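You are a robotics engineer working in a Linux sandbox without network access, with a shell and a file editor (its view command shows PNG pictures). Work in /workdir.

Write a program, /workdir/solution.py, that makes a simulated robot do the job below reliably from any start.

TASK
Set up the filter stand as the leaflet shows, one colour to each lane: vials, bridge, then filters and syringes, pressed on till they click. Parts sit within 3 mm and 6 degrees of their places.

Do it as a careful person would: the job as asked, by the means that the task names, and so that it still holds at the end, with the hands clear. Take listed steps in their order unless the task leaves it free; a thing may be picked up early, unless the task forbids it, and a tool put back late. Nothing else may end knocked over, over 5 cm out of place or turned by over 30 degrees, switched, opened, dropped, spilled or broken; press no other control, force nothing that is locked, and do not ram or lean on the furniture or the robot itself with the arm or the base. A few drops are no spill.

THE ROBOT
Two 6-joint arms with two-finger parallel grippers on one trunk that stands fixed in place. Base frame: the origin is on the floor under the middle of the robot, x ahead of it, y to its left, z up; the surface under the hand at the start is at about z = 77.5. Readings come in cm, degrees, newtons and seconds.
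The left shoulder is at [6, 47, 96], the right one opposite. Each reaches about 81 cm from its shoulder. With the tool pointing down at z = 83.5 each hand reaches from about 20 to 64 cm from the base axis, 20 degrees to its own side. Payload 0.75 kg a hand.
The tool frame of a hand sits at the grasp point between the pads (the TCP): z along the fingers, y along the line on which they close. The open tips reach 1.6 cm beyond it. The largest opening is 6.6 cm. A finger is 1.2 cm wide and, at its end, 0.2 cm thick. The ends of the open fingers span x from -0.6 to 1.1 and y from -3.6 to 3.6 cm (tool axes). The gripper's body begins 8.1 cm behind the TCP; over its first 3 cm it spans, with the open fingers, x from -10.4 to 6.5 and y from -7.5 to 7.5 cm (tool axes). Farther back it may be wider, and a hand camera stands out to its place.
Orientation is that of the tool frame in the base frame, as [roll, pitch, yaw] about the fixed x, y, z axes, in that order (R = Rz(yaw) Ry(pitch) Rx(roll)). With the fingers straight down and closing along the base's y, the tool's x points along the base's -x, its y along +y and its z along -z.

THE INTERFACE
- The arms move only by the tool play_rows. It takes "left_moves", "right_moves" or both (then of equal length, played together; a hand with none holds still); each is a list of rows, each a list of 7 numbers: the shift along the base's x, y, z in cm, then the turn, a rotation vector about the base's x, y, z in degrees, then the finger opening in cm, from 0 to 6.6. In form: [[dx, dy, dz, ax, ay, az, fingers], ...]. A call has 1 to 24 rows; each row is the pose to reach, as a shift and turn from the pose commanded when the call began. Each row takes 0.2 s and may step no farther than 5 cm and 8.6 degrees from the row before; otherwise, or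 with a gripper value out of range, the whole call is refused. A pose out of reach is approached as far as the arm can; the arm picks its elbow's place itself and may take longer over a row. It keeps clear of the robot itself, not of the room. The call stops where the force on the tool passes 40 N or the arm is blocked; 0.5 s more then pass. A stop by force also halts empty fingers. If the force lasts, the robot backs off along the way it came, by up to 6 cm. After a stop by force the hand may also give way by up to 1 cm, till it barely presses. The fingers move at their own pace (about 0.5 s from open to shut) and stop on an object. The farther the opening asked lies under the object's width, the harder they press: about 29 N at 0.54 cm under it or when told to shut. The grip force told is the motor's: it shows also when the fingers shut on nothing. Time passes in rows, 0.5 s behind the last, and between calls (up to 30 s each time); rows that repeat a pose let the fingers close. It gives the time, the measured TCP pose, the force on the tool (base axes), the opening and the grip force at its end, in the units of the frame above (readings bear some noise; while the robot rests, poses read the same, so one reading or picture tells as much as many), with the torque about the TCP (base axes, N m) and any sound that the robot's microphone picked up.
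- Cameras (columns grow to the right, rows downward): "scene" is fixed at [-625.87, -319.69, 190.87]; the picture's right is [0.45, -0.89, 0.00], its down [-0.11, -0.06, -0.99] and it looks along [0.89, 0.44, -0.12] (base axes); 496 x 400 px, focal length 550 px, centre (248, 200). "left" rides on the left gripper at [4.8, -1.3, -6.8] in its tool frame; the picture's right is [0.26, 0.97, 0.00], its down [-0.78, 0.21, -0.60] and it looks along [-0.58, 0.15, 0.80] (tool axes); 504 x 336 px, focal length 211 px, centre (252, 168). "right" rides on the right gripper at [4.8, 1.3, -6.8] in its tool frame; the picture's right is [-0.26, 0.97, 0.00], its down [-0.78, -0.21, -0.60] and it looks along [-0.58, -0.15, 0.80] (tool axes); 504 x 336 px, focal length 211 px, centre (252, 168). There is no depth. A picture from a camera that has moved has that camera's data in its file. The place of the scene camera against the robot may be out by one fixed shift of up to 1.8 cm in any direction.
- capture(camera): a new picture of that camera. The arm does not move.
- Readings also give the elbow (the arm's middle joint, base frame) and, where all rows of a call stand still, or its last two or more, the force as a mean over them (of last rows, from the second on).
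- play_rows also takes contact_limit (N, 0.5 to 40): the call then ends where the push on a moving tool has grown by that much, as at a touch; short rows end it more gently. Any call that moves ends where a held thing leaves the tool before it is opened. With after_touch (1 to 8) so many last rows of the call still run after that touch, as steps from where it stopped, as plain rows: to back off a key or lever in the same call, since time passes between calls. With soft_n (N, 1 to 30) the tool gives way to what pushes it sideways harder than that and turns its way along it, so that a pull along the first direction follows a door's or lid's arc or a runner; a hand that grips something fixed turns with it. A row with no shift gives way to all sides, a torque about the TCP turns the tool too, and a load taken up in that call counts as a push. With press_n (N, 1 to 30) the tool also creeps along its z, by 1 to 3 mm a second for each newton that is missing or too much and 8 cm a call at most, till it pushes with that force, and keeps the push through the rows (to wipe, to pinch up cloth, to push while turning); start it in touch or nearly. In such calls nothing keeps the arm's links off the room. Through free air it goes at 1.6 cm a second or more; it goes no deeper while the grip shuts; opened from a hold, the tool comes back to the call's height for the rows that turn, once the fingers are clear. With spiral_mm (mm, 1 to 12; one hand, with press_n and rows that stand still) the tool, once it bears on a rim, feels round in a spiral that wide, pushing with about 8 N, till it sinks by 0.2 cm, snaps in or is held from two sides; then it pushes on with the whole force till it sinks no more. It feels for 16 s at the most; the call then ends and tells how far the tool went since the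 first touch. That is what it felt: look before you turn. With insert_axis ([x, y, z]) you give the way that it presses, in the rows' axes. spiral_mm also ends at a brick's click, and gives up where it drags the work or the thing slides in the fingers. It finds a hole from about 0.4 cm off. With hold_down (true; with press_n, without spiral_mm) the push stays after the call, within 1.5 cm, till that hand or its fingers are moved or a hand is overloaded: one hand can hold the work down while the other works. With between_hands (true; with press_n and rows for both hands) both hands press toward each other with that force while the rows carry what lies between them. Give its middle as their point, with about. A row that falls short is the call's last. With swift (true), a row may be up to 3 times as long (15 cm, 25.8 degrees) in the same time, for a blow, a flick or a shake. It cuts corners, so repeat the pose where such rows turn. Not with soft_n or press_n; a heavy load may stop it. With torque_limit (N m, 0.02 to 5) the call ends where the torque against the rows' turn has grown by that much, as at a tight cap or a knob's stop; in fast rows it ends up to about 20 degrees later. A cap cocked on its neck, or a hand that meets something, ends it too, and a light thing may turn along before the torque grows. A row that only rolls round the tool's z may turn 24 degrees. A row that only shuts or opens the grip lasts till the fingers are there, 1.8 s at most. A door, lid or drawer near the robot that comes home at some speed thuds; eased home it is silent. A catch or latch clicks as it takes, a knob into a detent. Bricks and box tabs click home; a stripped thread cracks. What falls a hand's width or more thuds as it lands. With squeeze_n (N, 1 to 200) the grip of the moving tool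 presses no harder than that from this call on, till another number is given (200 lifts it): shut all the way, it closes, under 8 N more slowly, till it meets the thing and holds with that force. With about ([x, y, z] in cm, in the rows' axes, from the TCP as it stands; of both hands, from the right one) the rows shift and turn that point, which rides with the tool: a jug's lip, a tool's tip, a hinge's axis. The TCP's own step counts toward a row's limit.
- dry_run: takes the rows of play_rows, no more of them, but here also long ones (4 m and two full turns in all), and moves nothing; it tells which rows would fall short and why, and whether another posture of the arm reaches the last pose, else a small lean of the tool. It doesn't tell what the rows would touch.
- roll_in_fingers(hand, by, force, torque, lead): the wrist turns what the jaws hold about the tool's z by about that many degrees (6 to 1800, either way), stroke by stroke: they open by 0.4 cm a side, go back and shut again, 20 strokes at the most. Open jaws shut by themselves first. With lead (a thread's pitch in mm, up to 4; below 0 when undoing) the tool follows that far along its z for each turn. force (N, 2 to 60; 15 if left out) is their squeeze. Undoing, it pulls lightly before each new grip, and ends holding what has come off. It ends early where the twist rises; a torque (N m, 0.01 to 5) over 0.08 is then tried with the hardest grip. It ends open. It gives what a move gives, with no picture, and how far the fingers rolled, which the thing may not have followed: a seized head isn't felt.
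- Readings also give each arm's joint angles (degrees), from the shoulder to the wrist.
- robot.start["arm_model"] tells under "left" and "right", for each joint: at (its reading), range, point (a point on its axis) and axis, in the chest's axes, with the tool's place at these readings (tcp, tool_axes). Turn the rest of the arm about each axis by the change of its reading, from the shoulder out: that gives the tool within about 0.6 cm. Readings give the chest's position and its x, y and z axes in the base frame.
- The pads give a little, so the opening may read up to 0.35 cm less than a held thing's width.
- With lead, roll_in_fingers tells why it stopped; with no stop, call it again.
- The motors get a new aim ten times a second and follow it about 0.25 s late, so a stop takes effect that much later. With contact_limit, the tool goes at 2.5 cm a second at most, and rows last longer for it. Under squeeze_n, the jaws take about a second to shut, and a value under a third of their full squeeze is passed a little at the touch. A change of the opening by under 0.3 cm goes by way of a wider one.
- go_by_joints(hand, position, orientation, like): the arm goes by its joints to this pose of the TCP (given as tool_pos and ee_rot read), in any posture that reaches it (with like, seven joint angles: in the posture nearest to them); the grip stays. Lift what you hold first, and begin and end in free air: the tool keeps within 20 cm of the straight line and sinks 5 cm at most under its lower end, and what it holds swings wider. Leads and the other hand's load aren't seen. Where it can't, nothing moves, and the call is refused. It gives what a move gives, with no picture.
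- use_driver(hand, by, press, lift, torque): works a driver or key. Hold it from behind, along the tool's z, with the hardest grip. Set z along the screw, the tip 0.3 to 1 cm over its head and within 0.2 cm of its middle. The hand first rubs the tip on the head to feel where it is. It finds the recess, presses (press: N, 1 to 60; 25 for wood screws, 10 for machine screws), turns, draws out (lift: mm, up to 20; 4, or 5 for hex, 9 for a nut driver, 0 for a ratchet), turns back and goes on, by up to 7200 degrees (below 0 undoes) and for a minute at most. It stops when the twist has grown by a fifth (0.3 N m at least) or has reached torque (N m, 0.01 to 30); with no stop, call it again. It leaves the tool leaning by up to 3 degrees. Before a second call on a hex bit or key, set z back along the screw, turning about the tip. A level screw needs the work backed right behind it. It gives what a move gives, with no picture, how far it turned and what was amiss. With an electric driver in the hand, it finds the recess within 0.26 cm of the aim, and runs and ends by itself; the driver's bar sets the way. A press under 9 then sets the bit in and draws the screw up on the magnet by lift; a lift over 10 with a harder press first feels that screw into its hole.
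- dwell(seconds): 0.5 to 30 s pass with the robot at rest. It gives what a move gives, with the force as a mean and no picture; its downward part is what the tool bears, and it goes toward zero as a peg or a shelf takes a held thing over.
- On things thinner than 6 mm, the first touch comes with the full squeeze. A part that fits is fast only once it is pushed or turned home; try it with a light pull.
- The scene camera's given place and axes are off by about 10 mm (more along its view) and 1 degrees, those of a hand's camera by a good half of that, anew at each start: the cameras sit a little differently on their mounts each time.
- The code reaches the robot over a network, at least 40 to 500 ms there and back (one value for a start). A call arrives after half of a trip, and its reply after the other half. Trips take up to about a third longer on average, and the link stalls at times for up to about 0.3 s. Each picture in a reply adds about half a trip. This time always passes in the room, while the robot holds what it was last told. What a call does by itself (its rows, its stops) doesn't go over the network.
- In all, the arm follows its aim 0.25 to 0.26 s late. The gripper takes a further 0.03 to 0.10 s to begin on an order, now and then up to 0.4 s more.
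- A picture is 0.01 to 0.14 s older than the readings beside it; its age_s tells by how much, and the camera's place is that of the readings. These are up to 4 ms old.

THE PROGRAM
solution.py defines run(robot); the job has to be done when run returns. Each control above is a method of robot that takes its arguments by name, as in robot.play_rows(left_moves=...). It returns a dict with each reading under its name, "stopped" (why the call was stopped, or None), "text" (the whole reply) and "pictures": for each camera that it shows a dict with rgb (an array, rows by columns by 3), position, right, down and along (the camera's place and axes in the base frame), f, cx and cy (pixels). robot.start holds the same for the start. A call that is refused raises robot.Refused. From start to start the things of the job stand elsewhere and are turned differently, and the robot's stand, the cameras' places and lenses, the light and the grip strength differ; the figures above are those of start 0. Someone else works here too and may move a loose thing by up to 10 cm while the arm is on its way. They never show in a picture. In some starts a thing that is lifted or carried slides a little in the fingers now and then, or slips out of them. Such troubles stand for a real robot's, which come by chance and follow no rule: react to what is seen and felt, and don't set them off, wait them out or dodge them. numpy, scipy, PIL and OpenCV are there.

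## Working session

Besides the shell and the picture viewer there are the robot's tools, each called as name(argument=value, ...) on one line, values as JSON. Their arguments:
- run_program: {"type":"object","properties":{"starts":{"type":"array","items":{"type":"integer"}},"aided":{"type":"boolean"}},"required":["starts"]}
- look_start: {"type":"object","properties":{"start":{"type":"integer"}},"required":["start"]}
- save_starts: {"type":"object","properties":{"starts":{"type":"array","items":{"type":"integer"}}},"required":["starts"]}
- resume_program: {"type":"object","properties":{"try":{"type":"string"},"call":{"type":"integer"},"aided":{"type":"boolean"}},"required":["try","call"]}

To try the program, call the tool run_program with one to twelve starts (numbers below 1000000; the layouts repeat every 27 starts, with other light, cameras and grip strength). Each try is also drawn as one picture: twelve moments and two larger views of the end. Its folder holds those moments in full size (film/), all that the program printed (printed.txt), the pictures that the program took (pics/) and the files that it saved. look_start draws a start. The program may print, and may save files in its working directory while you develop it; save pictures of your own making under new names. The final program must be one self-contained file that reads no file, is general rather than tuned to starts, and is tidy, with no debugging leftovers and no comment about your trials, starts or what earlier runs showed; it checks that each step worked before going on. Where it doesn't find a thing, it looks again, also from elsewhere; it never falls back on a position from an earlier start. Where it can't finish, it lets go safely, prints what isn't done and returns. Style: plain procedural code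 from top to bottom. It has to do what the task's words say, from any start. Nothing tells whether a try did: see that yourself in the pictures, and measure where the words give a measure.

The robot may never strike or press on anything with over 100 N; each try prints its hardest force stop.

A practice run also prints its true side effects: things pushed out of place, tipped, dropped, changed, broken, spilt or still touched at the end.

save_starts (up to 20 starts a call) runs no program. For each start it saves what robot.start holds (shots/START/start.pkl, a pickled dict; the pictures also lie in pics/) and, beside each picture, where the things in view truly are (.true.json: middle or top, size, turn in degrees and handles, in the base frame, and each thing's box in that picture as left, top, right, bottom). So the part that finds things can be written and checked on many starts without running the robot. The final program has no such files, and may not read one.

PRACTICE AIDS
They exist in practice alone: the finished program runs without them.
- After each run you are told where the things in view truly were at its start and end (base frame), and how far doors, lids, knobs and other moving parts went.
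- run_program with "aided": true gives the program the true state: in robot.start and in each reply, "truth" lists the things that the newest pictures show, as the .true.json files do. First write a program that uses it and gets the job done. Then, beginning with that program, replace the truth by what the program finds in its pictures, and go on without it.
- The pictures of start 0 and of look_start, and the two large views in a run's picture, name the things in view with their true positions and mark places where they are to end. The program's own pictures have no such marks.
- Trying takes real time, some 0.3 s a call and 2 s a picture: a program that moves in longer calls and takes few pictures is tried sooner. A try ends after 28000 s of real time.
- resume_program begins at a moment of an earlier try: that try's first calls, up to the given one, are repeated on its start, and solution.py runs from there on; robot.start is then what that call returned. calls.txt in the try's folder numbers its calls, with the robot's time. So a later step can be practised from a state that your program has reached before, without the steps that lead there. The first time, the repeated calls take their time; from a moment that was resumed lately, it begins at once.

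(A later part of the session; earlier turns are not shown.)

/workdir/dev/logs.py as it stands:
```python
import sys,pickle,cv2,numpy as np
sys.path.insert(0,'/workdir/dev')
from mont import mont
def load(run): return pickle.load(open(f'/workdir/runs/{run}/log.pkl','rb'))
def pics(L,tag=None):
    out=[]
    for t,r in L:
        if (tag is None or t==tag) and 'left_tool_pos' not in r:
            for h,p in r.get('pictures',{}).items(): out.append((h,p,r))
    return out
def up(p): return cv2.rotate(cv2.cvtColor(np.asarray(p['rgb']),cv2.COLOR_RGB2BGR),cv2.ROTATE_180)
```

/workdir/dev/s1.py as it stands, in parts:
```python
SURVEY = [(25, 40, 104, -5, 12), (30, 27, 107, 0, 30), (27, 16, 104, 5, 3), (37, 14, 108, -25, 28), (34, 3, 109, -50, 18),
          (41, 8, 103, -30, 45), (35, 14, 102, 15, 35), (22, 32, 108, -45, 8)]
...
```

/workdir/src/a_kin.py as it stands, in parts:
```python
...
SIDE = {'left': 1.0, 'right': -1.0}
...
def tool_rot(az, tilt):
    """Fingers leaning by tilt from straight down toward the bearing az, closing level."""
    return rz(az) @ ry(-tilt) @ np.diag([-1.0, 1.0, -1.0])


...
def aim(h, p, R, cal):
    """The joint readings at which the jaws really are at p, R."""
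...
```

```bash
cd /workdir; cat src/d_move.py dev/wrap.py dev/s1.py dev/show.py
```

```text
# ---------------------------------------------------------------- driving the arms

ROBOT = {}
ARMS = {'left': {}, 'right': {}}
SOUNDS = []


def read_pose(reply, h):
    return np.array(reply[h + '_tool_pos'], float), Rot.from_euler('xyz', reply[h + '_ee_rot'], degrees=True).as_matrix()


def note(reply):
    for h, arm in ARMS.items():
        arm.update(q=joints(h, *read_pose(reply, h)), opening=reply[h + '_opening'])
    SOUNDS.extend(re.findall('snap|click|pop|thud', str(reply.get('heard'))))


def jaw(h):
    return true_pose(h, ARMS[h]['q'], ARMS[h]['cal'])


def friction(h, q):
    """How far each joint sags from its command, and the half width of the band in which it sticks."""
    p, R, points, axes = chain(h, q)
    reach = norm((p - 12 * R[:, 2] - points[0])[:2]) - 33
    low = np.array([-.2, -.1 + .02 * reach, 0, -.1, -.15, -.1])
    high = np.array([.2, 1.4 + .06 * reach, .85, .1, .25, .1])
    return (low + high) / 2, (high - low) / 2


def between(h, a, b, shift, angle):
    """Joint steps from a to b, none of which moves the tool by more than shift or angle."""
    n = max(1, int(np.ceil(abs(b - a).max() / 12)))
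    while True:
        path = [a + (b - a) * k / n for k in range(n + 1)]
        poses = [chain(h, q)[:2] for q in path]
        gaps = np.array([pose_gap(u, v) for u, v in zip(poses, poses[1:])])
        worst = max(np.linalg.norm(gaps[:, :3], axis=1).max() / shift, np.linalg.norm(gaps[:, 3:], axis=1).max() / angle)
        if worst <= 1:
            return path[1:]
        n = max(n + 1, int(n * worst))


def play(h, commands):
    """Plays joint commands as rows. Gives False if the arm was stopped on its way."""
    arm = ARMS[h]
    path = [q for a, b in zip([arm['command']] + commands, commands) for q in between(h, a, b, 4.8, 8.3)]
    for i in range(0, len(path), 24):
        p0, R0 = chain(h, arm['command'])[:2]
        poses = [chain(h, q)[:2] for q in path[i:i + 24]]
        rows = [[float(v) for v in (*(p - p0), *unturn(R @ R0.T), arm['grip'])] for p, R in poses]
        reply = ROBOT['it'].play_rows(**{h + '_moves': rows})
        note(reply)
        arm['command'] = path[i:i + 24][-1]
        if reply['stopped'] or 'out of reach' in reply['text'] or norm(read_pose(reply, h)[0] - poses[-1][0]) > 9:
            arm.update(command=arm['q'].copy(), lead=np.zeros(6), exact=False)
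            return False
    return True


def follow(h, path):
    """Takes the arm through these joint readings, commanding ahead by sag and friction."""
    arm = ARMS[h]
    commands = []
    for last, q in zip([arm['q']] + path, path):
        arm['lead'] = np.clip(arm['lead'] + (q - last) / .06, -1, 1)
        sag, band = friction(h, q)
        commands.append(q - sag + arm['lead'] * band)
    return play(h, commands + commands[-1:])


def straight(h, start, goal, step):
    """Joint readings along the straight line between two poses of the jaws."""
    gap = pose_gap(start, goal)
    n = int(np.ceil(max(norm(gap[:3]) / step, norm(gap[3:]) / 5, .1)))
    return [aim(h, *nudge(start, gap * k / n), ARMS[h]['cal']) for k in range(1, n + 1)]


def glide(h, goal, step=1.5):
    return follow(h, straight(h, jaw(h), goal, step))


def synchronise(h):
    """Makes the commanded pose known again, which it isn't at the start or after a stop."""
    arm = ARMS[h]
    q = arm['q'] - friction(h, arm['q'])[0]
    p, R = chain(h, q)[:2]
    try:
        reply = ROBOT['it'].go_by_joints(hand=h, position=p.tolist(), like=np.insert(q, 2, 0).tolist(),
                                         orientation=Rot.from_matrix(R).as_euler('xyz', degrees=True).tolist())
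    except ROBOT['it'].Refused:
        return
    note(reply)
    arm.update(command=q, lead=np.zeros(6), exact=not reply['stopped'])


def inch(h, dq, rows=2):
    """A small step of single joints from the last command; the others rest amid their friction."""
    arm = ARMS[h]
    lead = np.where(abs(dq) > .02, np.sign(dq), 0)
    start = arm['command'] + (lead - arm['lead']) * friction(h, arm['q'])[1] * .85
    arm['lead'] = lead
    return play(h, [start + dq * k / rows for k in range(1, rows + 1)] + [start + dq])


def levers(h, point):
    """How far a point that rides with the tool goes for a degree of each joint."""
    p, R, points, axes = chain(h, ARMS[h]['q'])
    return np.radians(np.cross(axes, point - points)).T


def centre(h, offset, spot, tolerance):
    """Brings a point given in the jaw frame over a spot, where the shoulder alone will lower it."""
    for _ in range(6):
        p, R = jaw(h)
        point = p + R @ offset
        J = levers(h, point)
        miss = spot - point
        miss = miss[:2] - J[:2, 1] * miss[2] / J[2, 1]
        if norm(miss) < tolerance:
            return True
        A = J[:2, [0, 2]] - np.outer(J[:2, 1], J[2, [0, 2]]) / J[2, 1]
        dq = np.linalg.solve(A.T @ A + .004 * np.eye(2), A.T @ miss)
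        if not inch(h, np.array([dq[0], 0, np.clip(dq[1], -.4, .4), 0, 0, 0]), 1):
            break
    return False


def sink(h, depth):
    """Lowers the tool by the shoulder alone, which pushes straight down and not aside."""
    dq = depth / -levers(h, jaw(h)[0])[2, 1]
    return inch(h, np.array([0, dq, 0, 0, 0, 0]), int(np.ceil(depth / .2)))


def set_grip(h, opening):
    ARMS[h]['grip'] = opening
    inch(h, np.zeros(6), 3)
    if opening > 0 and abs(ARMS[h]['opening'] - opening) > .3:
        inch(h, np.zeros(6), 3)


# ---- dev only
import pickle, time, traceback
np.set_printoptions(precision=2, suppress=True, linewidth=200)
LOG = []
class Spy:
    def __init__(s, r): s.r = r; s.start = r.start; s.Refused = r.Refused; s.truth = r.start.get('truth', []); LOG.append(('start', {}, dict(r.start)))
    def __getattr__(s, name):
        def f(**kw):
            r = getattr(s.r, name)(**kw); LOG.append((name, kw, dict(r))); s.truth = r.get('truth', s.truth)
            if r.get('stopped') or r.get('heard') or 'out of reach' in r['text']: print('   #%d' % (len(LOG) - 1), name, r.get('stopped'), r.get('heard'), 'REACH' * ('out of reach' in r['text']))
            return r
        return f
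SURVEY = [(25, 40, 104, -5, 12), (30, 27, 107, 0, 30), (27, 16, 104, 5, 3), (37, 14, 108, -25, 28), (34, 3, 109, -50, 18),
          (41, 8, 103, -30, 45), (35, 14, 102, 15, 35), (22, 32, 108, -45, 8)]
def run(robot):
    ROBOT['it'] = robot = Spy(robot)
    try:
        note(robot.start)
        for h, arm in ARMS.items():
            arm.update(command=arm['q'].copy(), lead=np.zeros(6), exact=False, grip=6.6, cal=np.zeros(21))
        view = lambda h, v: aim(h, np.array([v[0], v[1] * SIDE[h], v[2]], float), tool_rot(v[3] * SIDE[h], v[4]), ARMS[h]['cal'])
        for h in SIDE:
            follow(h, between(h, ARMS[h]['q'], view(h, SURVEY[-1]), 4.2, 7.5)); synchronise(h)
        for h in SIDE:
            for v in SURVEY:
                q = view(h, v); follow(h, between(h, ARMS[h]['q'], q, 4.2, 7.5) + [q]); robot.capture(camera=h)
    finally:
        pickle.dump(LOG, open('log.pkl', 'wb'))
import sys,glob; sys.path.insert(0,'/workdir/dev')
from logs import *
run=glob.glob('/workdir/runs/'+sys.argv[1]+'*')[0].split('/')[-1]
L=load(run); P=[(h,p,n) for n,(name,kw,r) in enumerate(L) if name=='capture' for h,p in r['pictures'].items()]
cols=int(sys.argv[2]); sc=float(sys.argv[3])
if len(sys.argv)>4:
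    a=sys.argv[4]; P=[x for x in P if (int(a.split('-')[0])<=x[2]<=int(a.split('-')[1]) if '-' in a else str(x[2]) in a.split(','))]
crop=[int(v) for v in sys.argv[5].split(',')] if len(sys.argv)>5 else [0,0,504,336]
mont([up(p)[crop[1]:crop[3],crop[0]:crop[2]] for h,p,n in P],'/workdir/view/a.png',cols,sc,[f'{n} {h}' for h,p,n in P])
```

```bash
cd /workdir; cat dev/x_vis.py dev/ffit.py dev/c1.py dev/logs.py dev/layouts.py; cat dev/x_base.py
```

```text
def mkpic(p,h):
    cal=G[h]; Rc=Rot.from_matrix(np.array([p['right'],p['down'],p['along']]).T).as_matrix(); tg,Rg=cal['given']
    R=Rc@Rg.T; q=joints(h,np.array(p['position'])-R@tg,R); jaw=true_pose(h,q,cal['cal'])
    return dict(rgb=p['rgb'],img=p['rgb'].astype(np.float32),lens=np.array([p['f'],p['cx']-.5,p['cy']-.5]),faint=4,cam=compose(jaw,cal['cam']),jaw=jaw,op=G['r'][h+'_opening'],h=h,q=q)
def visible(pic,kind,colour,rel,others=()):
    eye=invert(rel)[0]; E=outline(kind,colour,eye); bad=hidden(eye,E[0],SOLIDS[kind][:{'vial':1,'syringe':4}.get(kind,9)],-.06)
    for pose,sol,sl in [(pic['jaw'],[hull(np.r_[finger_corners(pic['op'],s,0),finger_corners(pic['op'],s,7.5)]) for s in(-1,1)],.08)]+[(p,SOLIDS[k],.05) for k,p in others]:
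        T=compose(compose(invert(pose),pic['cam']),rel); bad|=hidden(T[0]+T[1]@eye,T[0]+E[0]@T[1].T,sol,sl)
    return [v[~bad] for v in E]
def overlay(pic,items,s=2):
    im=cv2.resize(cv2.cvtColor((255*(pic['rgb']/255.)**.8).astype(np.uint8),cv2.COLOR_RGB2BGR),None,fx=s,fy=s,interpolation=cv2.INTER_CUBIC)
    for E,rel in items:
        for p in project(E[0]@rel[1].T+rel[0],pic['lens']):
            if np.abs(p).max()<2000: cv2.circle(im,(int((p[0]+.5)*s),int((p[1]+.5)*s)),1,(255,0,255),-1)
    return cv2.rotate(im,cv2.ROTATE_180)
def snap(h,tag=''):
    r=cap(h,tag); P=mkpic(r['pictures'][h],h); P['items']=[]; P['n']=G['n']; P['truth']=r.get('truth',[]); return P
def locate(P,kind,colour,guess,sig,others=(),widths=(9,7,5,4,3,2,2,1.5,1.5)):
    rel=compose(invert(P['cam']),guess); cov=np.diag(np.array(sig,float)**2)
    f=fit(P,lambda r:visible(P,kind,colour,r,others),rel,cov,widths)
    if f is None: print('  no fit',kind); return guess
    P['items'].append((visible(P,kind,colour,f['rel'],others),f['rel'])); cv2.imwrite('o%03d.png'%P['n'],overlay(P,P['items']))
    w=compose(P['cam'],f['rel']); print('  fit',kind,f['count'],'%.2f'%f['share'],'pos',w[0],'d',w[0]-guess[0],unturn(w[1]@guess[1].T),'sd',np.sqrt(np.diag(np.linalg.inv(f['info']+np.linalg.inv(cov)))))
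    return w
def inhand(P,kind,colour,guess,sig=(.3,.3,.3,3,3,.01)):
    w=locate(P,kind,colour,compose(P['jaw'],guess),sig); return compose(invert(P['jaw']),w)
def truth(r,name,near):
    T=[x for x in r.get('truth',[]) if name in x['name']]
    if T:
        x=min(T,key=lambda x:norm(np.array(x['centre'][:2])-near[:2])); return name,x['centre'],x['yaw'],x['tilt']
def grasp(h,kind,colour,pose,z,az,tilt,op,depth,sig=(.3,.3,.1,.3,.3,.01),x=0,**kw):
    R=tool_rot(az,tilt); at=lambda pose:pose[0]+pose[1]@[x,0,z]-R@[.25,0,depth]; p=at(pose); G[h]['op']=op
    travel(h,p-5*R[:,2]+[0,0,7],R); line(h,p-4*R[:,2]+[0,0,2],R,hold=2)
    P=snap(h,'pre'); pose=locate(P,kind,colour,pose,sig); p=at(pose)
    line(h,p-1*R[:,2]+[0,0,.6],R,1.); line(h,p,R,.5); settle(h,p,R,'',.1,3)
    grip(h,0.,**kw); G['hold']=compose(invert(now(h)),pose); p=now(h)[0]
    line(h,p+[0,0,8],R,tag='lift',hold=2); P=snap(h,'held'); G['hold']=inhand(P,kind,colour,G['hold'],(.3,.3,.3,3,3,.01 if kind!='bridge' else 2)); print(truth(LOG[-1][1],kind,p))
    return pose
def jaw_for(target,az,tilt,free=True):
    H=G['hold']; R=tool_rot(az,tilt); up=(R@H[1])[:,2]; v=np.cross(up,UP); R=turn(np.degrees(v))@R
    if not free: R=target[1]@H[1].T
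    return target[0]-R@H[0],R
def part(h): return compose(now(h),G['hold'])
def press(h,depth,ff=5):
    A=G[h]; q=A['q']; sag,band=edges(h,q); J=jacobian(h,q); tau=J[2]*57.3/100*-ff
    dq=np.degrees(tau/np.array([1e9,1e9,290,130,130,130])); n=int(np.ceil(depth/.2)); qs=[]
    for k in range(1,n+1):
        x=q-sag+dq*min(1,1.6*k/n); x[1]+=band[1]+depth*k/n/-J[2,1]; qs.append(x)
    return rows(h,qs+[qs[-1]],'press')
import sys; sys.path.insert(0,'/workdir/dev')
from ba import *
K=np.array([211.1,251.5,167.5,0])
def mount(h):
    rv={'left':[-31.16,-23.97,72.46],'right':[-25.70,-33.38,100.82]}[h]
    return Rot.from_rotvec(rv,degrees=True).as_matrix(), np.array([4.75,-1.27*SIDE[h],-6.8])
F0=dict(xa=-.25,xb=.8,zt=1.6,y0=0.02,ka=.36,sa=.06,kb=.36,tb=.35,yb=.08)
def fmodel(g,op,h,c):
    S=[]
    for s in(-1,1):
        y=s*(op/2+g['y0']); A=np.array([g['xa'],y,g['zt']]); B=np.array([g['xb'],y,g['zt']]); B2=B+[0,s*g['yb'],0]
        if op>2.5:
            S.append(seg(A,A+5.5*np.array([-g['ka'],s*g['sa'],-1]),24,[.3,s,0],5))
            S.append(seg(A,B,8,[0,s,-1],5))
        S.append(seg(B2,B2+4.2*np.array([g['kb'],s*g['tb'],-1]),24,[-1,0,-.2] ,5))
    return cat(S)
def search(img,m,R,c):
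    P,T,I,kind=m; g=cv2.GaussianBlur(np.log(img.mean(2)+10),(0,0),1.); best=(-1e9,None)
    u=proj(P,R,c,K); t=proj(P+.01*T,R,c,K)-u; i=proj(P+.01*I,R,c,K)-u
    n=np.c_[t[:,1],-t[:,0]]; n/=np.linalg.norm(n,axis=1,keepdims=True); n*=-np.sign((n*i).sum(1))[:,None]
    for dz in np.arange(-1.5,1.6,.3):
      for dx in np.arange(-1.5,1.6,.12):
        C=c+np.array([[dx,dy,dz] for dy in np.arange(-1.5,1.6,.12)])@R.T
        Y=(P[None]-C[:,None])@R; u=(Y[...,:2]/Y[...,2:]*K[0]+K[1:3]).astype(np.float32)
        a=(u+3*n).astype(np.float32); b=(u-3*n).astype(np.float32)
        d=np.clip(cv2.remap(g,a[...,0],a[...,1],1,borderMode=1)-cv2.remap(g,b[...,0],b[...,1],1,borderMode=1),-.5,.5).mean(1)
        if d.max()>best[0]: best=(d.max(),C[d.argmax()])
    return best
if __name__=='__main__':
    cams=[]
    for run in('006_start1','006_start5'):
        L=load(run)
        for h in SIDE:
            V=[(p['rgb'].astype(np.float32),r['last'][h+'_opening']) for hh,p,r in pics(L,'fingers') if hh==h]
            V.append((np.mean([p['rgb'] for hh,p,r in pics(L,'cal') if hh==h],0).astype(np.float32),6.6))
            cams.append(dict(h=h,V=V,name=run))
    for s in range(2,29):
        st=pickle.load(open(f'/workdir/shots/{s}/start.pkl','rb'))
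        if s!=5:
          for h in SIDE: cams.append(dict(h=h,V=[(st['pictures'][h]['rgb'].astype(np.float32),6.6)],name=str(s)))
    par=dict(F0)
    if len(sys.argv)>1: par=pickle.load(open('/workdir/dev/ffit.pkl','rb'))[1]
    else: cams=cams[:4]
    for c in cams:
        c['R'],c['c']=mount(c['h']); sc,c['c']=search(c['V'][0][0],fmodel(par,6.6,c['h'],c['c']),c['R'],c['c']); c['sc']=sc
    for it,W in enumerate([10,10,8,8,6,6,5,4,3,3,2,2,2,1.5,1.5,1.5]):
        free=list(par); H=np.eye(len(free))*1; gr=np.zeros(len(free)); keep=[]; rs=[]; sig=W*.3
        for c in cams:
            Jp=[];Jg=[];r=[]
            for img,op in c['V']:
                m=fmodel(par,op,c['h'],c['c']); e,n,ok=measure(img,m,c['R'],c['c'],K,W,4); e=e[ok];n=n[ok]
                res=lambda P,R,cc:((proj(P[ok],R,cc,K)-e)*n).sum(1)
                r0=res(m[0],c['R'],c['c']); r.append(r0)
                Jp.append(np.array([(res(m[0],*pert(c['R'],c['c'],d))-r0)/1e-5 for d in np.eye(6)*1e-5]).T)
                Jg.append(np.array([(res(fmodel({**par,k:par[k]+1e-4},op,c['h'],c['c'])[0],c['R'],c['c'])-r0)/1e-4 for k in free]).T)
            Jp=np.vstack(Jp);Jg=np.vstack(Jg);r0=np.concatenate(r); w=1/(1+(r0/sig)**2)**2/.4**2; c['rms']=np.median(abs(r0)); rs.append(r0); c['n']=(abs(r0)<.6).sum()
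            R0,c0=mount(c['h']); x0=np.r_[Rot.from_matrix(c['R']@R0.T).as_rotvec(),c['c']-c0]; Pr=np.diag(1/np.array([.01]*3+[.5]*3)**2); c['x']=x0*([57.3]*3+[1]*3)
            A=np.linalg.inv(Jp.T@(Jp*w[:,None])+Pr); B=Jp.T@(Jg*w[:,None]); a=Jp.T@(w*r0)+Pr@x0; c['sd']=np.sqrt(np.diag(A))*([57.3]*3+[1]*3)
            H+=Jg.T@(Jg*w[:,None])-B.T@A@B; gr+=Jg.T@(w*r0)-B.T@A@a; keep.append((A,B,a))
        dg=-np.linalg.solve(H,gr)
        for k,x in zip(free,dg): par[k]+=x
        for c,(A,B,a) in zip(cams,keep): c['R'],c['c']=pert(c['R'],c['c'],-A@(a+B@dg))
    print(np.median(abs(np.concatenate(rs))),{k:round(float(x),3) for k,x in par.items()})
    for c in cams[:20]: print(c['name'],c['h'],'%.2f %.2f'%(c['sc'],c['rms']),c['n'],c['x'],c['sd'])
    print(np.mean([c['x'] for c in cams],0),np.std([c['x'] for c in cams],0),np.abs([c['x'] for c in cams]).max(0), min(c['n'] for c in cams))
    pickle.dump((None,par),open('/workdir/dev/ffit.pkl','wb'))
    mont([draw(dict(rgb=(255*(c['V'][i][0]/255)**.6).astype(np.uint8),R=c['R'],c=c['c'],K=K),fmodel(par,c['V'][i][1],c['h'],c['c']),2) for c,i in((cams[0],0),(cams[0],2),(cams[1],3),(cams[3],5))],'/workdir/view/a.png',2,1)
import sys; sys.path.insert(0,'/workdir/dev')
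import pickle, numpy as np
from scipy.optimize import least_squares
import base as B
exec(open('/workdir/src/a_kin.py').read())
np.set_printoptions(precision=3, suppress=True, linewidth=200)
V,par=pickle.load(open('/workdir/dev/ba.pkl','rb'))
FX={('006_start1','left'):[ 0.211,0.171,-0.353,-0.084,0.144,0.297],('006_start1','right'):[-0.021,0.276,-0.226,-0.199,-0.523,1.297],('006_start5','left'):[0.276,-0.16,-0.501,-0.391,0.47,-0.237],('006_start5','right'):[0.122,-0.589,-0.077,-0.712,-0.011,0.278]}
SIG=np.r_[[2.5]*6,[.01,.7,.7,.5,.5,.2],[.6,.6,.4],[.12]*3,[.4]*3]
out={}
for (run,h),x in FX.items():
    rv={'left':[-31.16,-23.97,72.46],'right':[-25.70,-33.38,100.82]}[h]
    Rm0=turn(rv); tm0=np.array([4.75,-1.27*SIDE[h],-6.8]); Rm=turn(x[:3])@Rm0; tm=tm0+x[3:]
    W=[v for v in V if v['run']==run and v['h']==h and v['rms']<.2]
    M=[(B.pose(v['last'],h)[1].T@v['R0'],B.pose(v['last'],h)[1].T@(v['c0']-B.pose(v['last'],h)[0])) for v in W]
    Rg=Rot.from_matrix([m[0] for m in M]).mean().as_matrix(); tg=np.median([m[1] for m in M],0)
    for v in W:
        R=v['R0']@Rg.T; v['q']=joints(h,v['c0']-R@tg,R)
    def res(c,raw=False):
        o=[]
        for v in W:
            p,R=true_pose(h,v['q'],c); o.append(np.r_[p+R@tm-v['c'],unturn(R@Rm@v['R'].T)])
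        if raw: return np.array(o)
        return np.r_[(np.array(o)/[.04,.04,.04,.1,.1,.1]).ravel(),c/SIG]
    c=least_squares(res,np.zeros(21)).x
    print(run,h,res(c,True).std(0),c)
    if run=='006_start5' and h=='right':
        for v,r in zip(W,res(c,True)): print(v['q'],r)
    out[run,h]=dict(cal=c,cam=(tm,Rm),given=(tg,Rg))
pickle.dump(out,open('/workdir/dev/c1.pkl','wb'))
import sys,pickle,cv2,numpy as np
sys.path.insert(0,'/workdir/dev')
from mont import mont
def load(run): return pickle.load(open(f'/workdir/runs/{run}/log.pkl','rb'))
def pics(L,tag=None):
    out=[]
    for t,r in L:
        if (tag is None or t==tag) and 'left_tool_pos' not in r:
            for h,p in r.get('pictures',{}).items(): out.append((h,p,r))
    return out
def up(p): return cv2.rotate(cv2.cvtColor(np.asarray(p['rgb']),cv2.COLOR_RGB2BGR),cv2.ROTATE_180)
import json, numpy as np
def things(s):
    out={}
    for c in ('scene','left','right'):
        for x in json.load(open(f'/workdir/shots/{s}/pics/000_{c}.true.json'))['things']:
            out[(x['name'],tuple(x['centre']))]=x
    return list(out.values())
if __name__=='__main__':
    SL=np.array([6,47]);SR=np.array([6,-47])
    for s in range(27):
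        t=things(s)
        st=[x for x in t if x['name']=='filter stand'][0]
        u=np.array([np.cos(np.radians(st['yaw'])),np.sin(np.radians(st['yaw']))])
        lanes=[np.array(st['centre'][:2])+u*k*4.4 for k in(-1.5,-.5,.5,1.5)]
        def d(ps,S): 
            v=[np.linalg.norm(np.array(p[:2])-S) for p in ps]
            return '%2.0f-%2.0f'%(min(v),max(v)) if v else '  -  '
        g=lambda n:[x['centre'] for x in t if x['name']==n]
        print('%2d'%s,'lanes L',d(lanes,SL),'R',d(lanes,SR),'| vial L',d(g('collecting vial'),SL),len(g('collecting vial')),'| bridge L',d(g('port bridge'),SL),'R',d(g('port bridge'),SR),'| filt L',d(g('disc filter'),SL),'R',d(g('disc filter'),SR),'| syr L',d(g('sample syringe'),SL),'R',d(g('sample syringe'),SR), 'dyaw',(([x for x in t if x['name']=='port bridge'][0]['yaw']-st['yaw'])+180)%360-180, [(x['centre'],x['size'],x['yaw']) for x in t if x['name'] in('monitor','vial tray')])

import pickle, time
np.set_printoptions(precision=2, suppress=True, linewidth=200)
LOG = []
G = {}
C1 = pickle.load(open('/workdir/dev/c1.pkl', 'rb'))
def pose(r, h):
    return np.array(r[h + '_tool_pos'], float), Rot.from_euler('xyz', r[h + '_ee_rot'], degrees=True).as_matrix()
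def keep(tag, r):
    r = dict(r)
    if 'left_tool_pos' in r:
        G['r'] = {k: v for k, v in r.items() if k not in ('pictures', 'truth', 'text')}
        for h in SIDE:
            G[h]['q'] = joints(h, *pose(r, h))
    r['G'] = pickle.loads(pickle.dumps(G))
    LOG.append((tag, r))
    return r
def begin(robot, run='006_start1', resume=None):
    global RB
    RB = robot
    if resume:
        L = pickle.load(open(f'/workdir/runs/{resume[0]}/log.pkl', 'rb'))
        G.update([r for t, r in L if r['G']['n'] == resume[1]][-1]['G'])
    else:
        G['n'] = 0
        for h in SIDE:
            G[h] = dict(cmd=pose(robot.start, h), op=6.6, lead=np.zeros(6), **C1[run, h])
    keep('start', robot.start)
def call(name, tag='', **kw):
    t = time.time(); r = dict(getattr(RB, name)(**kw)); G['n'] += 1; r['call'] = (name, kw); r['real'] = time.time() - t
    return r
def now(h):
    return true_pose(h, G[h]['q'], G[h]['cal'])
def rows(h, qs, tag='', **kw):
    A = G[h]; p0, R0 = A['cmd']; P = [chain(h, q)[:2] for q in qs]
    rr = [[float(v) for v in (*(p - p0), *unturn(R @ R0.T), A['op'])] for p, R in P]
    r = call('play_rows', **{h + '_moves': rr}, **kw)
    A['cmd'] = P[-1]
    if r['stopped']:
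        print(tag, 'STOPPED', r['stopped']); A['cmd'] = pose(r, h)
    return keep(tag, r)
def qcmd(h):
    return joints(h, *G[h]['cmd'])
def byjoints(h, p, R, tag=''):
    q = aim(h, np.array(p, float), R, G[h]['cal']); a, A = chain(h, q)[:2]
    e = Rot.from_matrix(A).as_euler('xyz', degrees=True)
    r = call('go_by_joints', hand=h, position=[float(v) for v in a], orientation=[float(v) for v in e], like=[float(v) for v in (*q[:2], 0, *q[2:])])
    G[h]['cmd'] = (a, A); q0 = G[h]['q']; r = keep(tag, r)
    print(G['n'], tag, 'byjoints t', r['time_s'], 'real %.1f' % r['real'], r['stopped'], 'dq', G[h]['q'] - q, 'moved', q - q0)
    return r
def cap(h, tag=''):
    return keep(tag, call('capture', camera=h))
def save():
    pickle.dump(LOG, open('log.pkl', 'wb'))
def edges(h, q):
    p, R, P, X = chain(h, q); r = np.hypot(*(p - 12 * R[:, 2] - P[0])[:2])
    lo = np.array([-.2, -.15 + .02 * (r - 33), -.1, -.25, -.25, -.25]); hi = np.array([.2, 1.5 + .066 * (r - 33), .8, .25, .25, .25])
    return (lo + hi) / 2, (hi - lo) / 2
def line(h, p, R=None, step=2.0, tag='', hold=1, gain=1.0, start=None, quiet=False, **kw):
    A = G[h]; p0, R0 = now(h); p = np.array(p, float); R = R0 if R is None else R
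    rv = unturn(R @ R0.T); n = max(1, int(np.ceil(max(norm(p - p0) / step, norm(rv) / 5))))
    q = A['q']; qs = []; sag, band = edges(h, q); lead = np.clip((qcmd(h) - q + sag) / band, -1, 1)
    for k in range(1, n + 1):
        q1 = aim(h, p0 + (p - p0) * k / n, turn(rv * k / n) @ R0, A['cal'])
        lead = np.clip(lead + (q1 - q) / .06, -1, 1); q = q1; sag, band = edges(h, q)
        qs.append(q - sag + gain * lead * band)
    if norm(chain(h, qs[0])[0] - A['cmd'][0]) > 4.5 or norm(unturn(chain(h, qs[0])[1] @ A['cmd'][1].T)) > 8: qs.insert(0, (qs[0] + qcmd(h)) / 2)
    qs += [qs[-1]] * hold; q0 = A['q']
    for i in range(0, len(qs), 24):
        r = rows(h, qs[i:i + 24], tag, **kw)
        if r['stopped']: break
    a, B = now(h)
    if not quiet: print(G['n'], tag, 't', r['time_s'], 'err', a - p, unturn(B @ R.T), 'q-qc', A['q'] - qcmd(h), 'F', r[h + '_wrist_force'], extra(r))
    return r
def extra(r):
    return [l for l in r['text'].split('\n') if not l.startswith(('left_', 'right_', 'chest', 'time_s')) and 'joints allow' not in l]
def settle(h, p, R, tag='', tol=.06, n=4):
    for k in range(n):
        e = now(h)[0] - p
        if norm(e[:2]) < tol and abs(e[2]) < .25: break
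        line(h, p, R, tag=tag + ' settle', gain=.8, quiet=True)
    print(G['n'], tag, 'settled', k, now(h)[0] - p, unturn(now(h)[1] @ R.T))
def grip(h, op, tag='', **kw):
    G[h]['op'] = op; q = G[h]['q']; r = rows(h, [qcmd(h)] * 3, tag, **kw)
    print(G['n'], tag, 'grip', r[h + '_opening'], r[h + '_finger_force'], extra(r)); return r
def pick(h, c, az, tilt, op, depth=.6, tag='', **kw):
    R = tool_rot(az, tilt); p = np.array(c) - R @ [.25, 0, depth]
    G[h]['op'] = op
    byjoints(h, p - 5 * R[:, 2] + [0, 0, 5], R, tag)
    line(h, p - 4 * R[:, 2] + [0, 0, 1.5], R, tag=tag); cap(h, 'pre')
    line(h, p - 1 * R[:, 2] + [0, 0, .6], R, 1., tag=tag); line(h, p, R, .5, tag=tag); settle(h, p, R, tag, .1, 2); cap(h, 'at')
    grip(h, 0., tag, **kw); cap(h, 'shut')
    return p, R
def observe(h, target, az, tilt, dist):
    R = tool_rot(az, tilt); tm, Rm = G[h]['cam']; c = np.array(target) - dist * (R @ Rm)[:, 2] 
    return c - R @ tm, R
def travel(h, p, R, tag='', hold=1):
    A = G[h]; q0 = qcmd(h); q1 = aim(h, np.array(p, float), R, A['cal']); q1 = q1 - edges(h, q1)[0]
    n = 1
    while True:
        P = [chain(h, q0 + (q1 - q0) * k / n)[:2] for k in range(n + 1)]
        if all(norm(a[0] - b[0]) < 4.5 and norm(unturn(a[1] @ b[1].T)) < 8.2 for a, b in zip(P, P[1:])) and abs(q1 - q0).max() / n < 14: break
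        n += 1
    qs = [q0 + (q1 - q0) * k / n for k in range(1, n + 1)] + [q1] * hold
    for i in range(0, len(qs), 24):
        r = rows(h, qs[i:i + 24], tag)
        if r['stopped']: break
    print(G['n'], tag, 'travel', n, 't', r['time_s'], 'real %.1f' % r['real'], 'q-qc', A['q'] - q1, 'q', A['q'], extra(r))
    return r
```

```bash
cd /workdir; ls runs shots/0 shots/0/pics; cat shots/0/pics/*right*.true.json | head -c 2500; echo; python3 dev/layouts.py 2>&1 | tail -40
```

```text
runs:
002_start1
004_start0
005_start0
006_start1
006_start5
007_start1
008_start1
009_start1
010_start5
011_start5
012_start5
013_start5
014_start5
015_start5
016_start5
017_start5
018_start5
019_start5
020_start5
021_start5
022_start33
022_start37

shots/0:
pics
start.pkl

shots/0/pics:
000_left.json
000_left.png
000_left.true.json
000_right.json
000_right.png
000_right.true.json
000_scene.json
000_scene.png
000_scene.true.json
{"time_s": 0.0, "things": [{"name": "filter stand", "centre": [59.4, 15.6, 82.5], "size": [26.0, 10.0, 10.1], "yaw": 9.0, "tilt": 0, "foot_top_z": [77.5, 87.6], "box": [392, 105, 450, 136]}, {"name": "port bridge", "centre": [27.5, 21.3, 79.3], "size": [25.2, 3.2, 3.6], "yaw": 100.0, "tilt": 0, "foot_top_z": [77.5, 81.1], "box": [378, 0, 450, 32]}, {"name": "collecting vial", "centre": [28.6, 42.9, 80.3], "size": [2.8, 2.8, 5.7], "yaw": 114.0, "tilt": 0, "foot_top_z": [77.5, 83.2]}, {"name": "collecting vial", "centre": [36.0, 28.6, 80.3], "size": [2.8, 2.8, 5.7], "yaw": -139.0, "tilt": 0, "foot_top_z": [77.5, 83.2]}, {"name": "collecting vial", "centre": [50.9, 30.3, 80.3], "size": [2.8, 2.8, 5.7], "yaw": -89.0, "tilt": 0, "foot_top_z": [77.5, 83.2]}, {"name": "collecting vial", "centre": [31.6, 52.0, 80.3], "size": [2.8, 2.8, 5.7], "yaw": -123.0, "tilt": 0,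 "foot_top_z": [77.5, 83.2]}, {"name": "disc filter", "centre": [32.7, -4.7, 79.9], "size": [3.3, 3.3, 2.8], "yaw": -69.0, "tilt": 0, "foot_top_z": [78.5, 81.3], "box": [280, 70, 303, 95]}, {"name": "sample syringe", "centre": [47.1, -16.1, 84.4], "size": [2.6, 2.6, 12.2], "yaw": -112.0, "tilt": 0, "foot_top_z": [78.3, 90.5], "box": [246, 179, 261, 221]}, {"name": "disc filter", "centre": [36.3, -14.4, 79.9], "size": [3.3, 3.3, 2.8], "yaw": -69.0, "tilt": 0, "foot_top_z": [78.5, 81.3], "box": [230, 115, 250, 135]}, {"name": "sample syringe", "centre": [49.1, -11.3, 84.4], "size": [2.6, 2.6, 12.2], "yaw": -112.0, "tilt": 0, "foot_top_z": [78.3, 90.5], "box": [276, 180, 292, 221]}, {"name": "disc filter", "centre": [30.9, 0.2, 79.9], "size": [3.3, 3.3, 2.8], "yaw": -69.0, "tilt": 0, "foot_top_z": [78.5, 81.3], "box": [309, 43, 335, 70]}, {"name": "sample syringe", "centre": [52.9, -1.6, 84.4], "size": [2.6, 2.6, 12.2], "yaw": -112.0, "tilt": 0, "foot_top_z": [78.3, 90.5], "box": [331, 180, 358, 222]}, {"name": "disc filter", "centre": [34.5, -9.5, 79.9], "size": [3.3, 3.3, 2.8], "yaw": -69.0, "tilt": 0, "foot_top_z": [78.5, 81.3], "box": [254, 94, 275, 116]}, {"name": "sample syringe", "centre": [51.0, -6.4, 84.4], "size": [2.6, 2.6, 12.2], "yaw": -112.0, "tilt": 0, "foot_top_z": [78.3, 90.5], "box": [303, 180, 325, 222]}, {"name": "filter block", "centre": [33.6, -7.1, 78.5], "size": [21.2, 6.4, 2.0], "yaw": -69.0, "tilt": 0, "foot_top_z": [77.5, 79.5], "box": [215, 19, 350, 146]}, {"name": "syringe block", "centre": [50.0, -8.9, 79.9], "size": [21.2, 6.4, 4.8], "yaw": -112.0, "tilt": 0, "foot_top_z": [
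 0 lanes L 57-67 R 77-87 | vial L 23-48 4 | bridge L 34-34 R 72-72 | filt L 53-68 R 45-53 | syr L 68-75 R 51-65 dyaw 91.0 []
 1 lanes L 63-72 R 61-70 | vial L 33-81 4 | bridge L 61-61 R 56-56 | filt L 80-91 R 34-45 | syr L 89-97 R 49-60 dyaw -180.0 [([49.0, 27.0, 78.1], [14.0, 14.0, 1.2], -90.0)]
 2 lanes L 63-74 R 69-74 | vial L 41-65 3 | bridge L 42-42 R 69-69 | filt L 78-89 R 33-44 | syr L 84-99 R 54-55 dyaw 158.0 [([49.0, 27.0, 78.1], [14.0, 14.0, 1.2], -90.0)]
 3 lanes L 45-47 R 75-88 | vial L 40-64 4 | bridge L 25-25 R 87-87 | filt L 51-67 R 49-56 | syr L 66-74 R 56-70 dyaw -144.0 []
 4 lanes L 55-65 R 67-75 | vial L 40-66 4 | bridge L 57-57 R 56-56 | filt L 76-91 R 43-48 | syr L 97-97 R 59-59 dyaw -9.0 [([59.4, -61.6, 95.5], [36.0, 19.0, 36.0], -102.0), ([54.0, 32.0, 78.1], [14.0, 14.0, 1.2], -90.0)]
 5 lanes L 59-68 R 55-65 | vial L 44-50 2 | bridge L 60-60 R 48-48 | filt L 83-92 R 26-40 | syr L 91-104 R 46-51 dyaw 7.0 [([44.0, 22.0, 78.1], [14.0, 14.0, 1.2], -90.0)]
 6 lanes L 59-60 R 78-90 | vial L 25-55 4 | bridge L 48-48 R 74-74 | filt L 57-72 R 45-53 | syr L 81-86 R 61-61 dyaw 17.0 [([54.4, -46.6, 95.5], [36.0, 19.0, 36.0], -102.0)]
 7 lanes L 59-72 R 69-71 | vial L 36-54 3 | bridge L 58-58 R 58-58 | filt L 77-87 R 38-40 | syr L 90-95 R 64-65 dyaw 142.0 [([54.4, -66.6, 95.5], [36.0, 19.0, 36.0], -102.0)]
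 8 lanes L 67-76 R 54-64 | vial L 65-65 1 | bridge L 64-64 R 41-41 | filt L 89-102 R 34-40 | syr L 94-110 R 53-55 dyaw -158.0 [([49.4, -76.6, 95.5], [36.0, 19.0, 36.0], -102.0), ([44.0, 17.0, 78.1], [14.0, 14.0, 1.2], -90.0)]
 9 lanes L 46-52 R 76-87 | vial L 27-66 4 | bridge L 37-37 R 72-72 | filt L 54-66 R 41-56 | syr L 62-73 R 55-67 dyaw 166.0 []
10 lanes L 43-48 R 78-90 | vial L 24-55 3 | bridge L 41-41 R 68-68 | filt L 58-62 R 57-61 | syr L   -   R   -   dyaw -175.0 [([49.4, -41.6, 95.5], [36.0, 19.0, 36.0], -102.0), ([44.0, 52.0, 78.1], [14.0, 14.0, 1.2], -90.0)]
11 lanes L 68-78 R 59-68 | vial L 41-60 3 | bridge L 64-64 R 44-44 | filt L 80-94 R 41-47 | syr L 92-101 R 55-64 dyaw 81.0 [([49.0, 27.0, 78.1], [14.0, 14.0, 1.2], -90.0)]
12 lanes L 63-71 R 66-76 | vial L 36-59 4 | bridge L 61-61 R 54-54 | filt L 90-95 R 45-47 | syr L 98-98 R 62-62 dyaw -6.0 [([54.4, -66.6, 95.5], [36.0, 19.0, 36.0], -102.0), ([49.4, 26.5, 78.1], [14.0, 14.0, 1.2], -95.0)]
13 lanes L 59-69 R 63-71 | vial L 48-59 3 | bridge L 68-68 R 47-47 | filt L 79-92 R 44-52 | syr L 91-96 R 57-69 dyaw -18.0 [([59.4, -61.6, 95.5], [36.0, 19.0, 36.0], -102.0)]
14 lanes L 64-74 R 65-72 | vial L 36-49 4 | bridge L 57-57 R 52-52 | filt L 75-79 R 35-39 | syr L 85-97 R 49-56 dyaw -28.0 [([54.4, -66.6, 95.5], [36.0, 19.0, 36.0], -102.0), ([55.1, 25.2, 78.1], [14.0, 14.0, 1.2], -91.0)]
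15 lanes L 69-74 R 62-73 | vial L 29-57 4 | bridge L 56-56 R 60-60 | filt L 79-92 R 37-45 | syr L 88-101 R 55-58 dyaw 7.0 []
16 lanes L 63-74 R 64-71 | vial L 40-58 4 | bridge L 63-63 R 57-57 | filt L 86-97 R 40-49 | syr L 90-104 R 63-64 dyaw -3.0 []
17 lanes L 47-54 R 77-88 | vial L 24-64 4 | bridge L 38-38 R 76-76 | filt L 57-71 R 44-55 | syr L 65-80 R 62-64 dyaw -174.0 []
18 lanes L 40-47 R 77-88 | vial L 38-57 4 | bridge L 27-27 R 91-91 | filt L 54-69 R 44-53 | syr L   -   R   -   dyaw -5.0 [([49.4, -41.6, 95.5], [36.0, 19.0, 36.0], -102.0)]
19 lanes L 65-76 R 59-66 | vial L 43-74 4 | bridge L 61-61 R 55-55 | filt L 86-100 R 35-40 | syr L 96-103 R 49-59 dyaw -19.0 [([49.0, 22.0, 78.1], [14.0, 14.0, 1.2], -90.0)]
20 lanes L 59-68 R 50-61 | vial L 35-77 4 | bridge L 51-51 R 53-53 | filt L 84-96 R 20-30 | syr L 90-106 R 44-49 dyaw 20.0 [([44.0, 17.0, 78.1], [14.0, 14.0, 1.2], -90.0)]
21 lanes L 44-51 R 77-88 | vial L 20-64 4 | bridge L 35-35 R 74-74 | filt L 55-67 R 46-59 | syr L 62-74 R 57-66 dyaw -34.0 []
22 lanes L 61-73 R 61-67 | vial L 35-59 2 | bridge L 49-49 R 58-58 | filt L 76-88 R 33-45 | syr L 86-95 R 52-55 dyaw 108.0 [([46.5, 26.2, 78.1], [14.0, 14.0, 1.2], -97.0), ([54.4, -61.6, 95.5], [36.0, 19.0, 36.0], -102.0)]
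23 lanes L 60-69 R 57-67 | vial L 24-65 4 | bridge L 56-56 R 51-51 | filt L 83-93 R 26-27 | syr L 85-101 R 46-49 dyaw 3.0 [([44.0, 22.0, 78.1], [14.0, 14.0, 1.2], -90.0), ([49.4, -71.6, 95.5], [36.0, 19.0, 36.0], -102.0)]
24 lanes L 56-61 R 81-92 | vial L 25-48 3 | bridge L 44-44 R 76-76 | filt L 66-74 R 46-61 | syr L 73-87 R 64-67 dyaw 5.0 [([54.4, -46.6, 95.5], [36.0, 19.0, 36.0], -102.0)]
25 lanes L 54-66 R 72-78 | vial L 31-43 4 | bridge L 48-48 R 64-64 | filt L 65-81 R 35-44 | syr L 80-94 R 61-64 dyaw -26.0 []
26 lanes L 55-68 R 79-86 | vial L 23-45 4 | bridge L 38-38 R 81-81 | filt L 60-71 R 50-63 | syr L 65-77 R 58-68 dyaw 92.0 []
```

View /workdir/view/a.png

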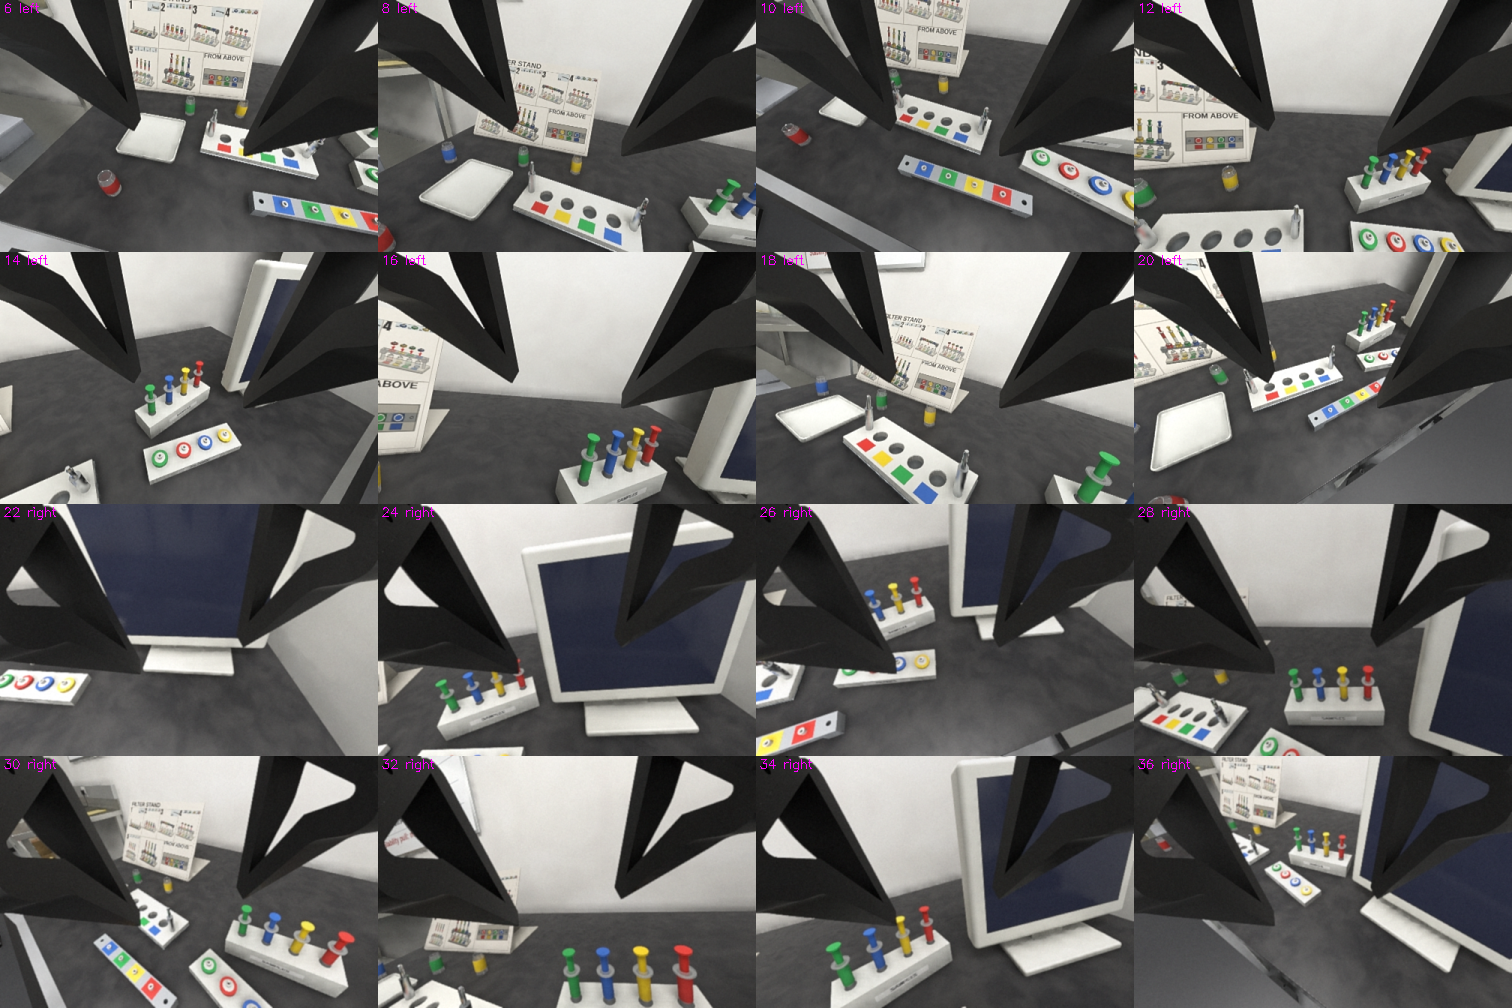

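```bash
cd /workdir; python3 - <<'E'
import re
s=open('dev/s1.py').read()
s=re.sub(r'SURVEY = \[.*?\]\n', 'SURVEY = [(23, 44, 104, 0, 12), (27, 28, 108, 8, 20), (24, 16, 104, 0, 0), (33, 3, 106, -48, 10), (37, 12, 105, -12, 14),\n          (35, 15, 103, 30, 14), (21, 31, 108, -40, 4)]\n', s, flags=re.S, count=1)
open('dev/s1.py','w').write(s)
E
cat src/a_kin.py src/b_shape.py src/c_fit.py src/d_move.py dev/wrap.py dev/s1.py > solution.py
python3 - <<'E'
import sys; sys.path.insert(0,'/workdir')
from solution import *
for h in SIDE:
  for v in SURVEY:
    q=aim(h, np.array([v[0], v[1] * SIDE[h], v[2]], float), tool_rot(v[3] * SIDE[h], v[4]), np.zeros(21)); print(h,v,q)
E
cat dev/x1.py dev/x2.py | head -60
```

```text
left (23, 44, 104, 0, 12) [ 13.14 -44.42 130.71  -2.74  82.03  13.25]
left (27, 28, 108, 8, 20) [ 54.49 -21.56 110.26 -17.83  82.15  63.52]
left (24, 16, 104, 0, 0) [59.86 -0.07 93.96 -0.   86.11 59.86]
left (33, 3, 106, -48, 10) [59.21 26.52 52.94 -1.94 90.72 11.02]
left (37, 12, 105, -12, 14) [52.3  13.87 74.83 -9.12 80.66 40.94]
left (35, 15, 103, 30, 14) [ 54.21  12.83  80.12 -13.97  85.73  85.09]
left (21, 31, 108, -40, 4) [ 47.31 -28.97 113.62  -0.51  91.38   7.28]
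right (23, 44, 104, 0, 12) [ 13.14 -44.42 130.71  -2.74  82.03  13.25]
right (27, 28, 108, 8, 20) [ 54.49 -21.56 110.26 -17.83  82.15  63.52]
right (24, 16, 104, 0, 0) [59.86 -0.07 93.96 -0.   86.11 59.86]
right (33, 3, 106, -48, 10) [59.21 26.52 52.94 -1.94 90.72 11.02]
right (37, 12, 105, -12, 14) [52.3  13.87 74.83 -9.12 80.66 40.94]
right (35, 15, 103, 30, 14) [ 54.21  12.83  80.12 -13.97  85.73  85.09]
right (21, 31, 108, -40, 4) [ 47.31 -28.97 113.62  -0.51  91.38   7.28]
def run(robot):
    begin(robot)
    try:
        h = 'right'
        for p, az, tilt in (([42, -28, 92], 20, 45), ([52.9, -1.4, 95], 45, 45)):
            p = np.array(p, float); R = tool_rot(az, tilt)
            r = byjoints(h, p, R); print(r['text'])
            line(h, p + [0, 0, -3], R, 1.0, 'down')
            p = p + [0, 0, -3]
            for k in range(3): line(h, p, R, tag='again')
            for d in ([.2, 0, 0], [0, .2, 0], [-.3, 0, 0], [0, -.3, 0], [0, 0, -.3], [0, 0, .3], [0, 0, -1], [0, 0, -1]):
                p = p + d
                line(h, p, R, tag=str(d)); line(h, p, R, tag='  again')
            for k in range(3):
                r = keep('', call('dwell', seconds=4)); print('dwell', now(h)[0] - p, G[h]['q'] - qcmd(h))
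    finally:
        save()
def run(robot):
    begin(robot)
    try:
        h = 'right'
        M = np.array([40., -8, 98])
        p, R = pick(h, [43.8, -23.2, 80.15], -19, 35, 4.3, tag='filter')
        line(h, p + [0, 0, 7], R, tag='lift'); cap(h, 'held')
        RM = tool_rot(50, 35); byjoints(h, M + [0, 0, 2], RM); line(h, M, RM); cap(h, 'held')
        for az, tilt, d in ((-50, 54, 15), (-50, 75, 15), (-50, 20, 16)):
            a, A = observe('left', M - [0, 0, 1], az, tilt, d)
            byjoints('left', a, A); cap('left', 'side')
        byjoints('left', [30, 20, 105], tool_rot(-45, 30))
        byjoints(h, p + [0, 0, 6], R); line(h, p + [0, 0, 2.5], R); settle(h, p + [0, 0, 2.2], R); cap(h, 'over')
        line(h, p + [0, 0, .8], R, .4, 'in'); line(h, p, R, .4, 'in'); cap(h, 'in')
        grip(h, 4.3); line(h, p - 4 * R[:, 2] + [0, 0, 2], R); cap(h, 'after')
        line(h, p + [-4, 0, 12], R)
        R = tool_rot(-10, 68); c = np.array([60.8, -23.4, 84.2]); p = c - R @ [.25, 0, .5]; G[h]['op'] = 3.
        byjoints(h, p + [-7, 1, 9], R); line(h, p - 5 * R[:, 2] + [0, 0, 2], R); cap(h, 'pre')
        line(h, p - 1 * R[:, 2] + [0, 0, .6], R, 1.); line(h, p, R, .5); settle(h, p, R, '', .1, 2); cap(h, 'at')
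        grip(h, 0.); cap(h, 'shut')
        line(h, p + [0, 0, 13], R, tag='lift'); cap(h, 'held')
        RM = tool_rot(50, 68); M = M + [0, 0, 3]; byjoints(h, M + [0, 0, 2], RM); line(h, M, RM); cap(h, 'held')
        for az, tilt, d, dz in ((-50, 54, 17, 0), (-50, 54, 13, -4), (-50, 75, 14, -4)):
            a, A = observe('left', M + [0, 0, dz], az, tilt, d)
            byjoints('left', a, A); cap('left', 'side')
    finally:
        save()
```

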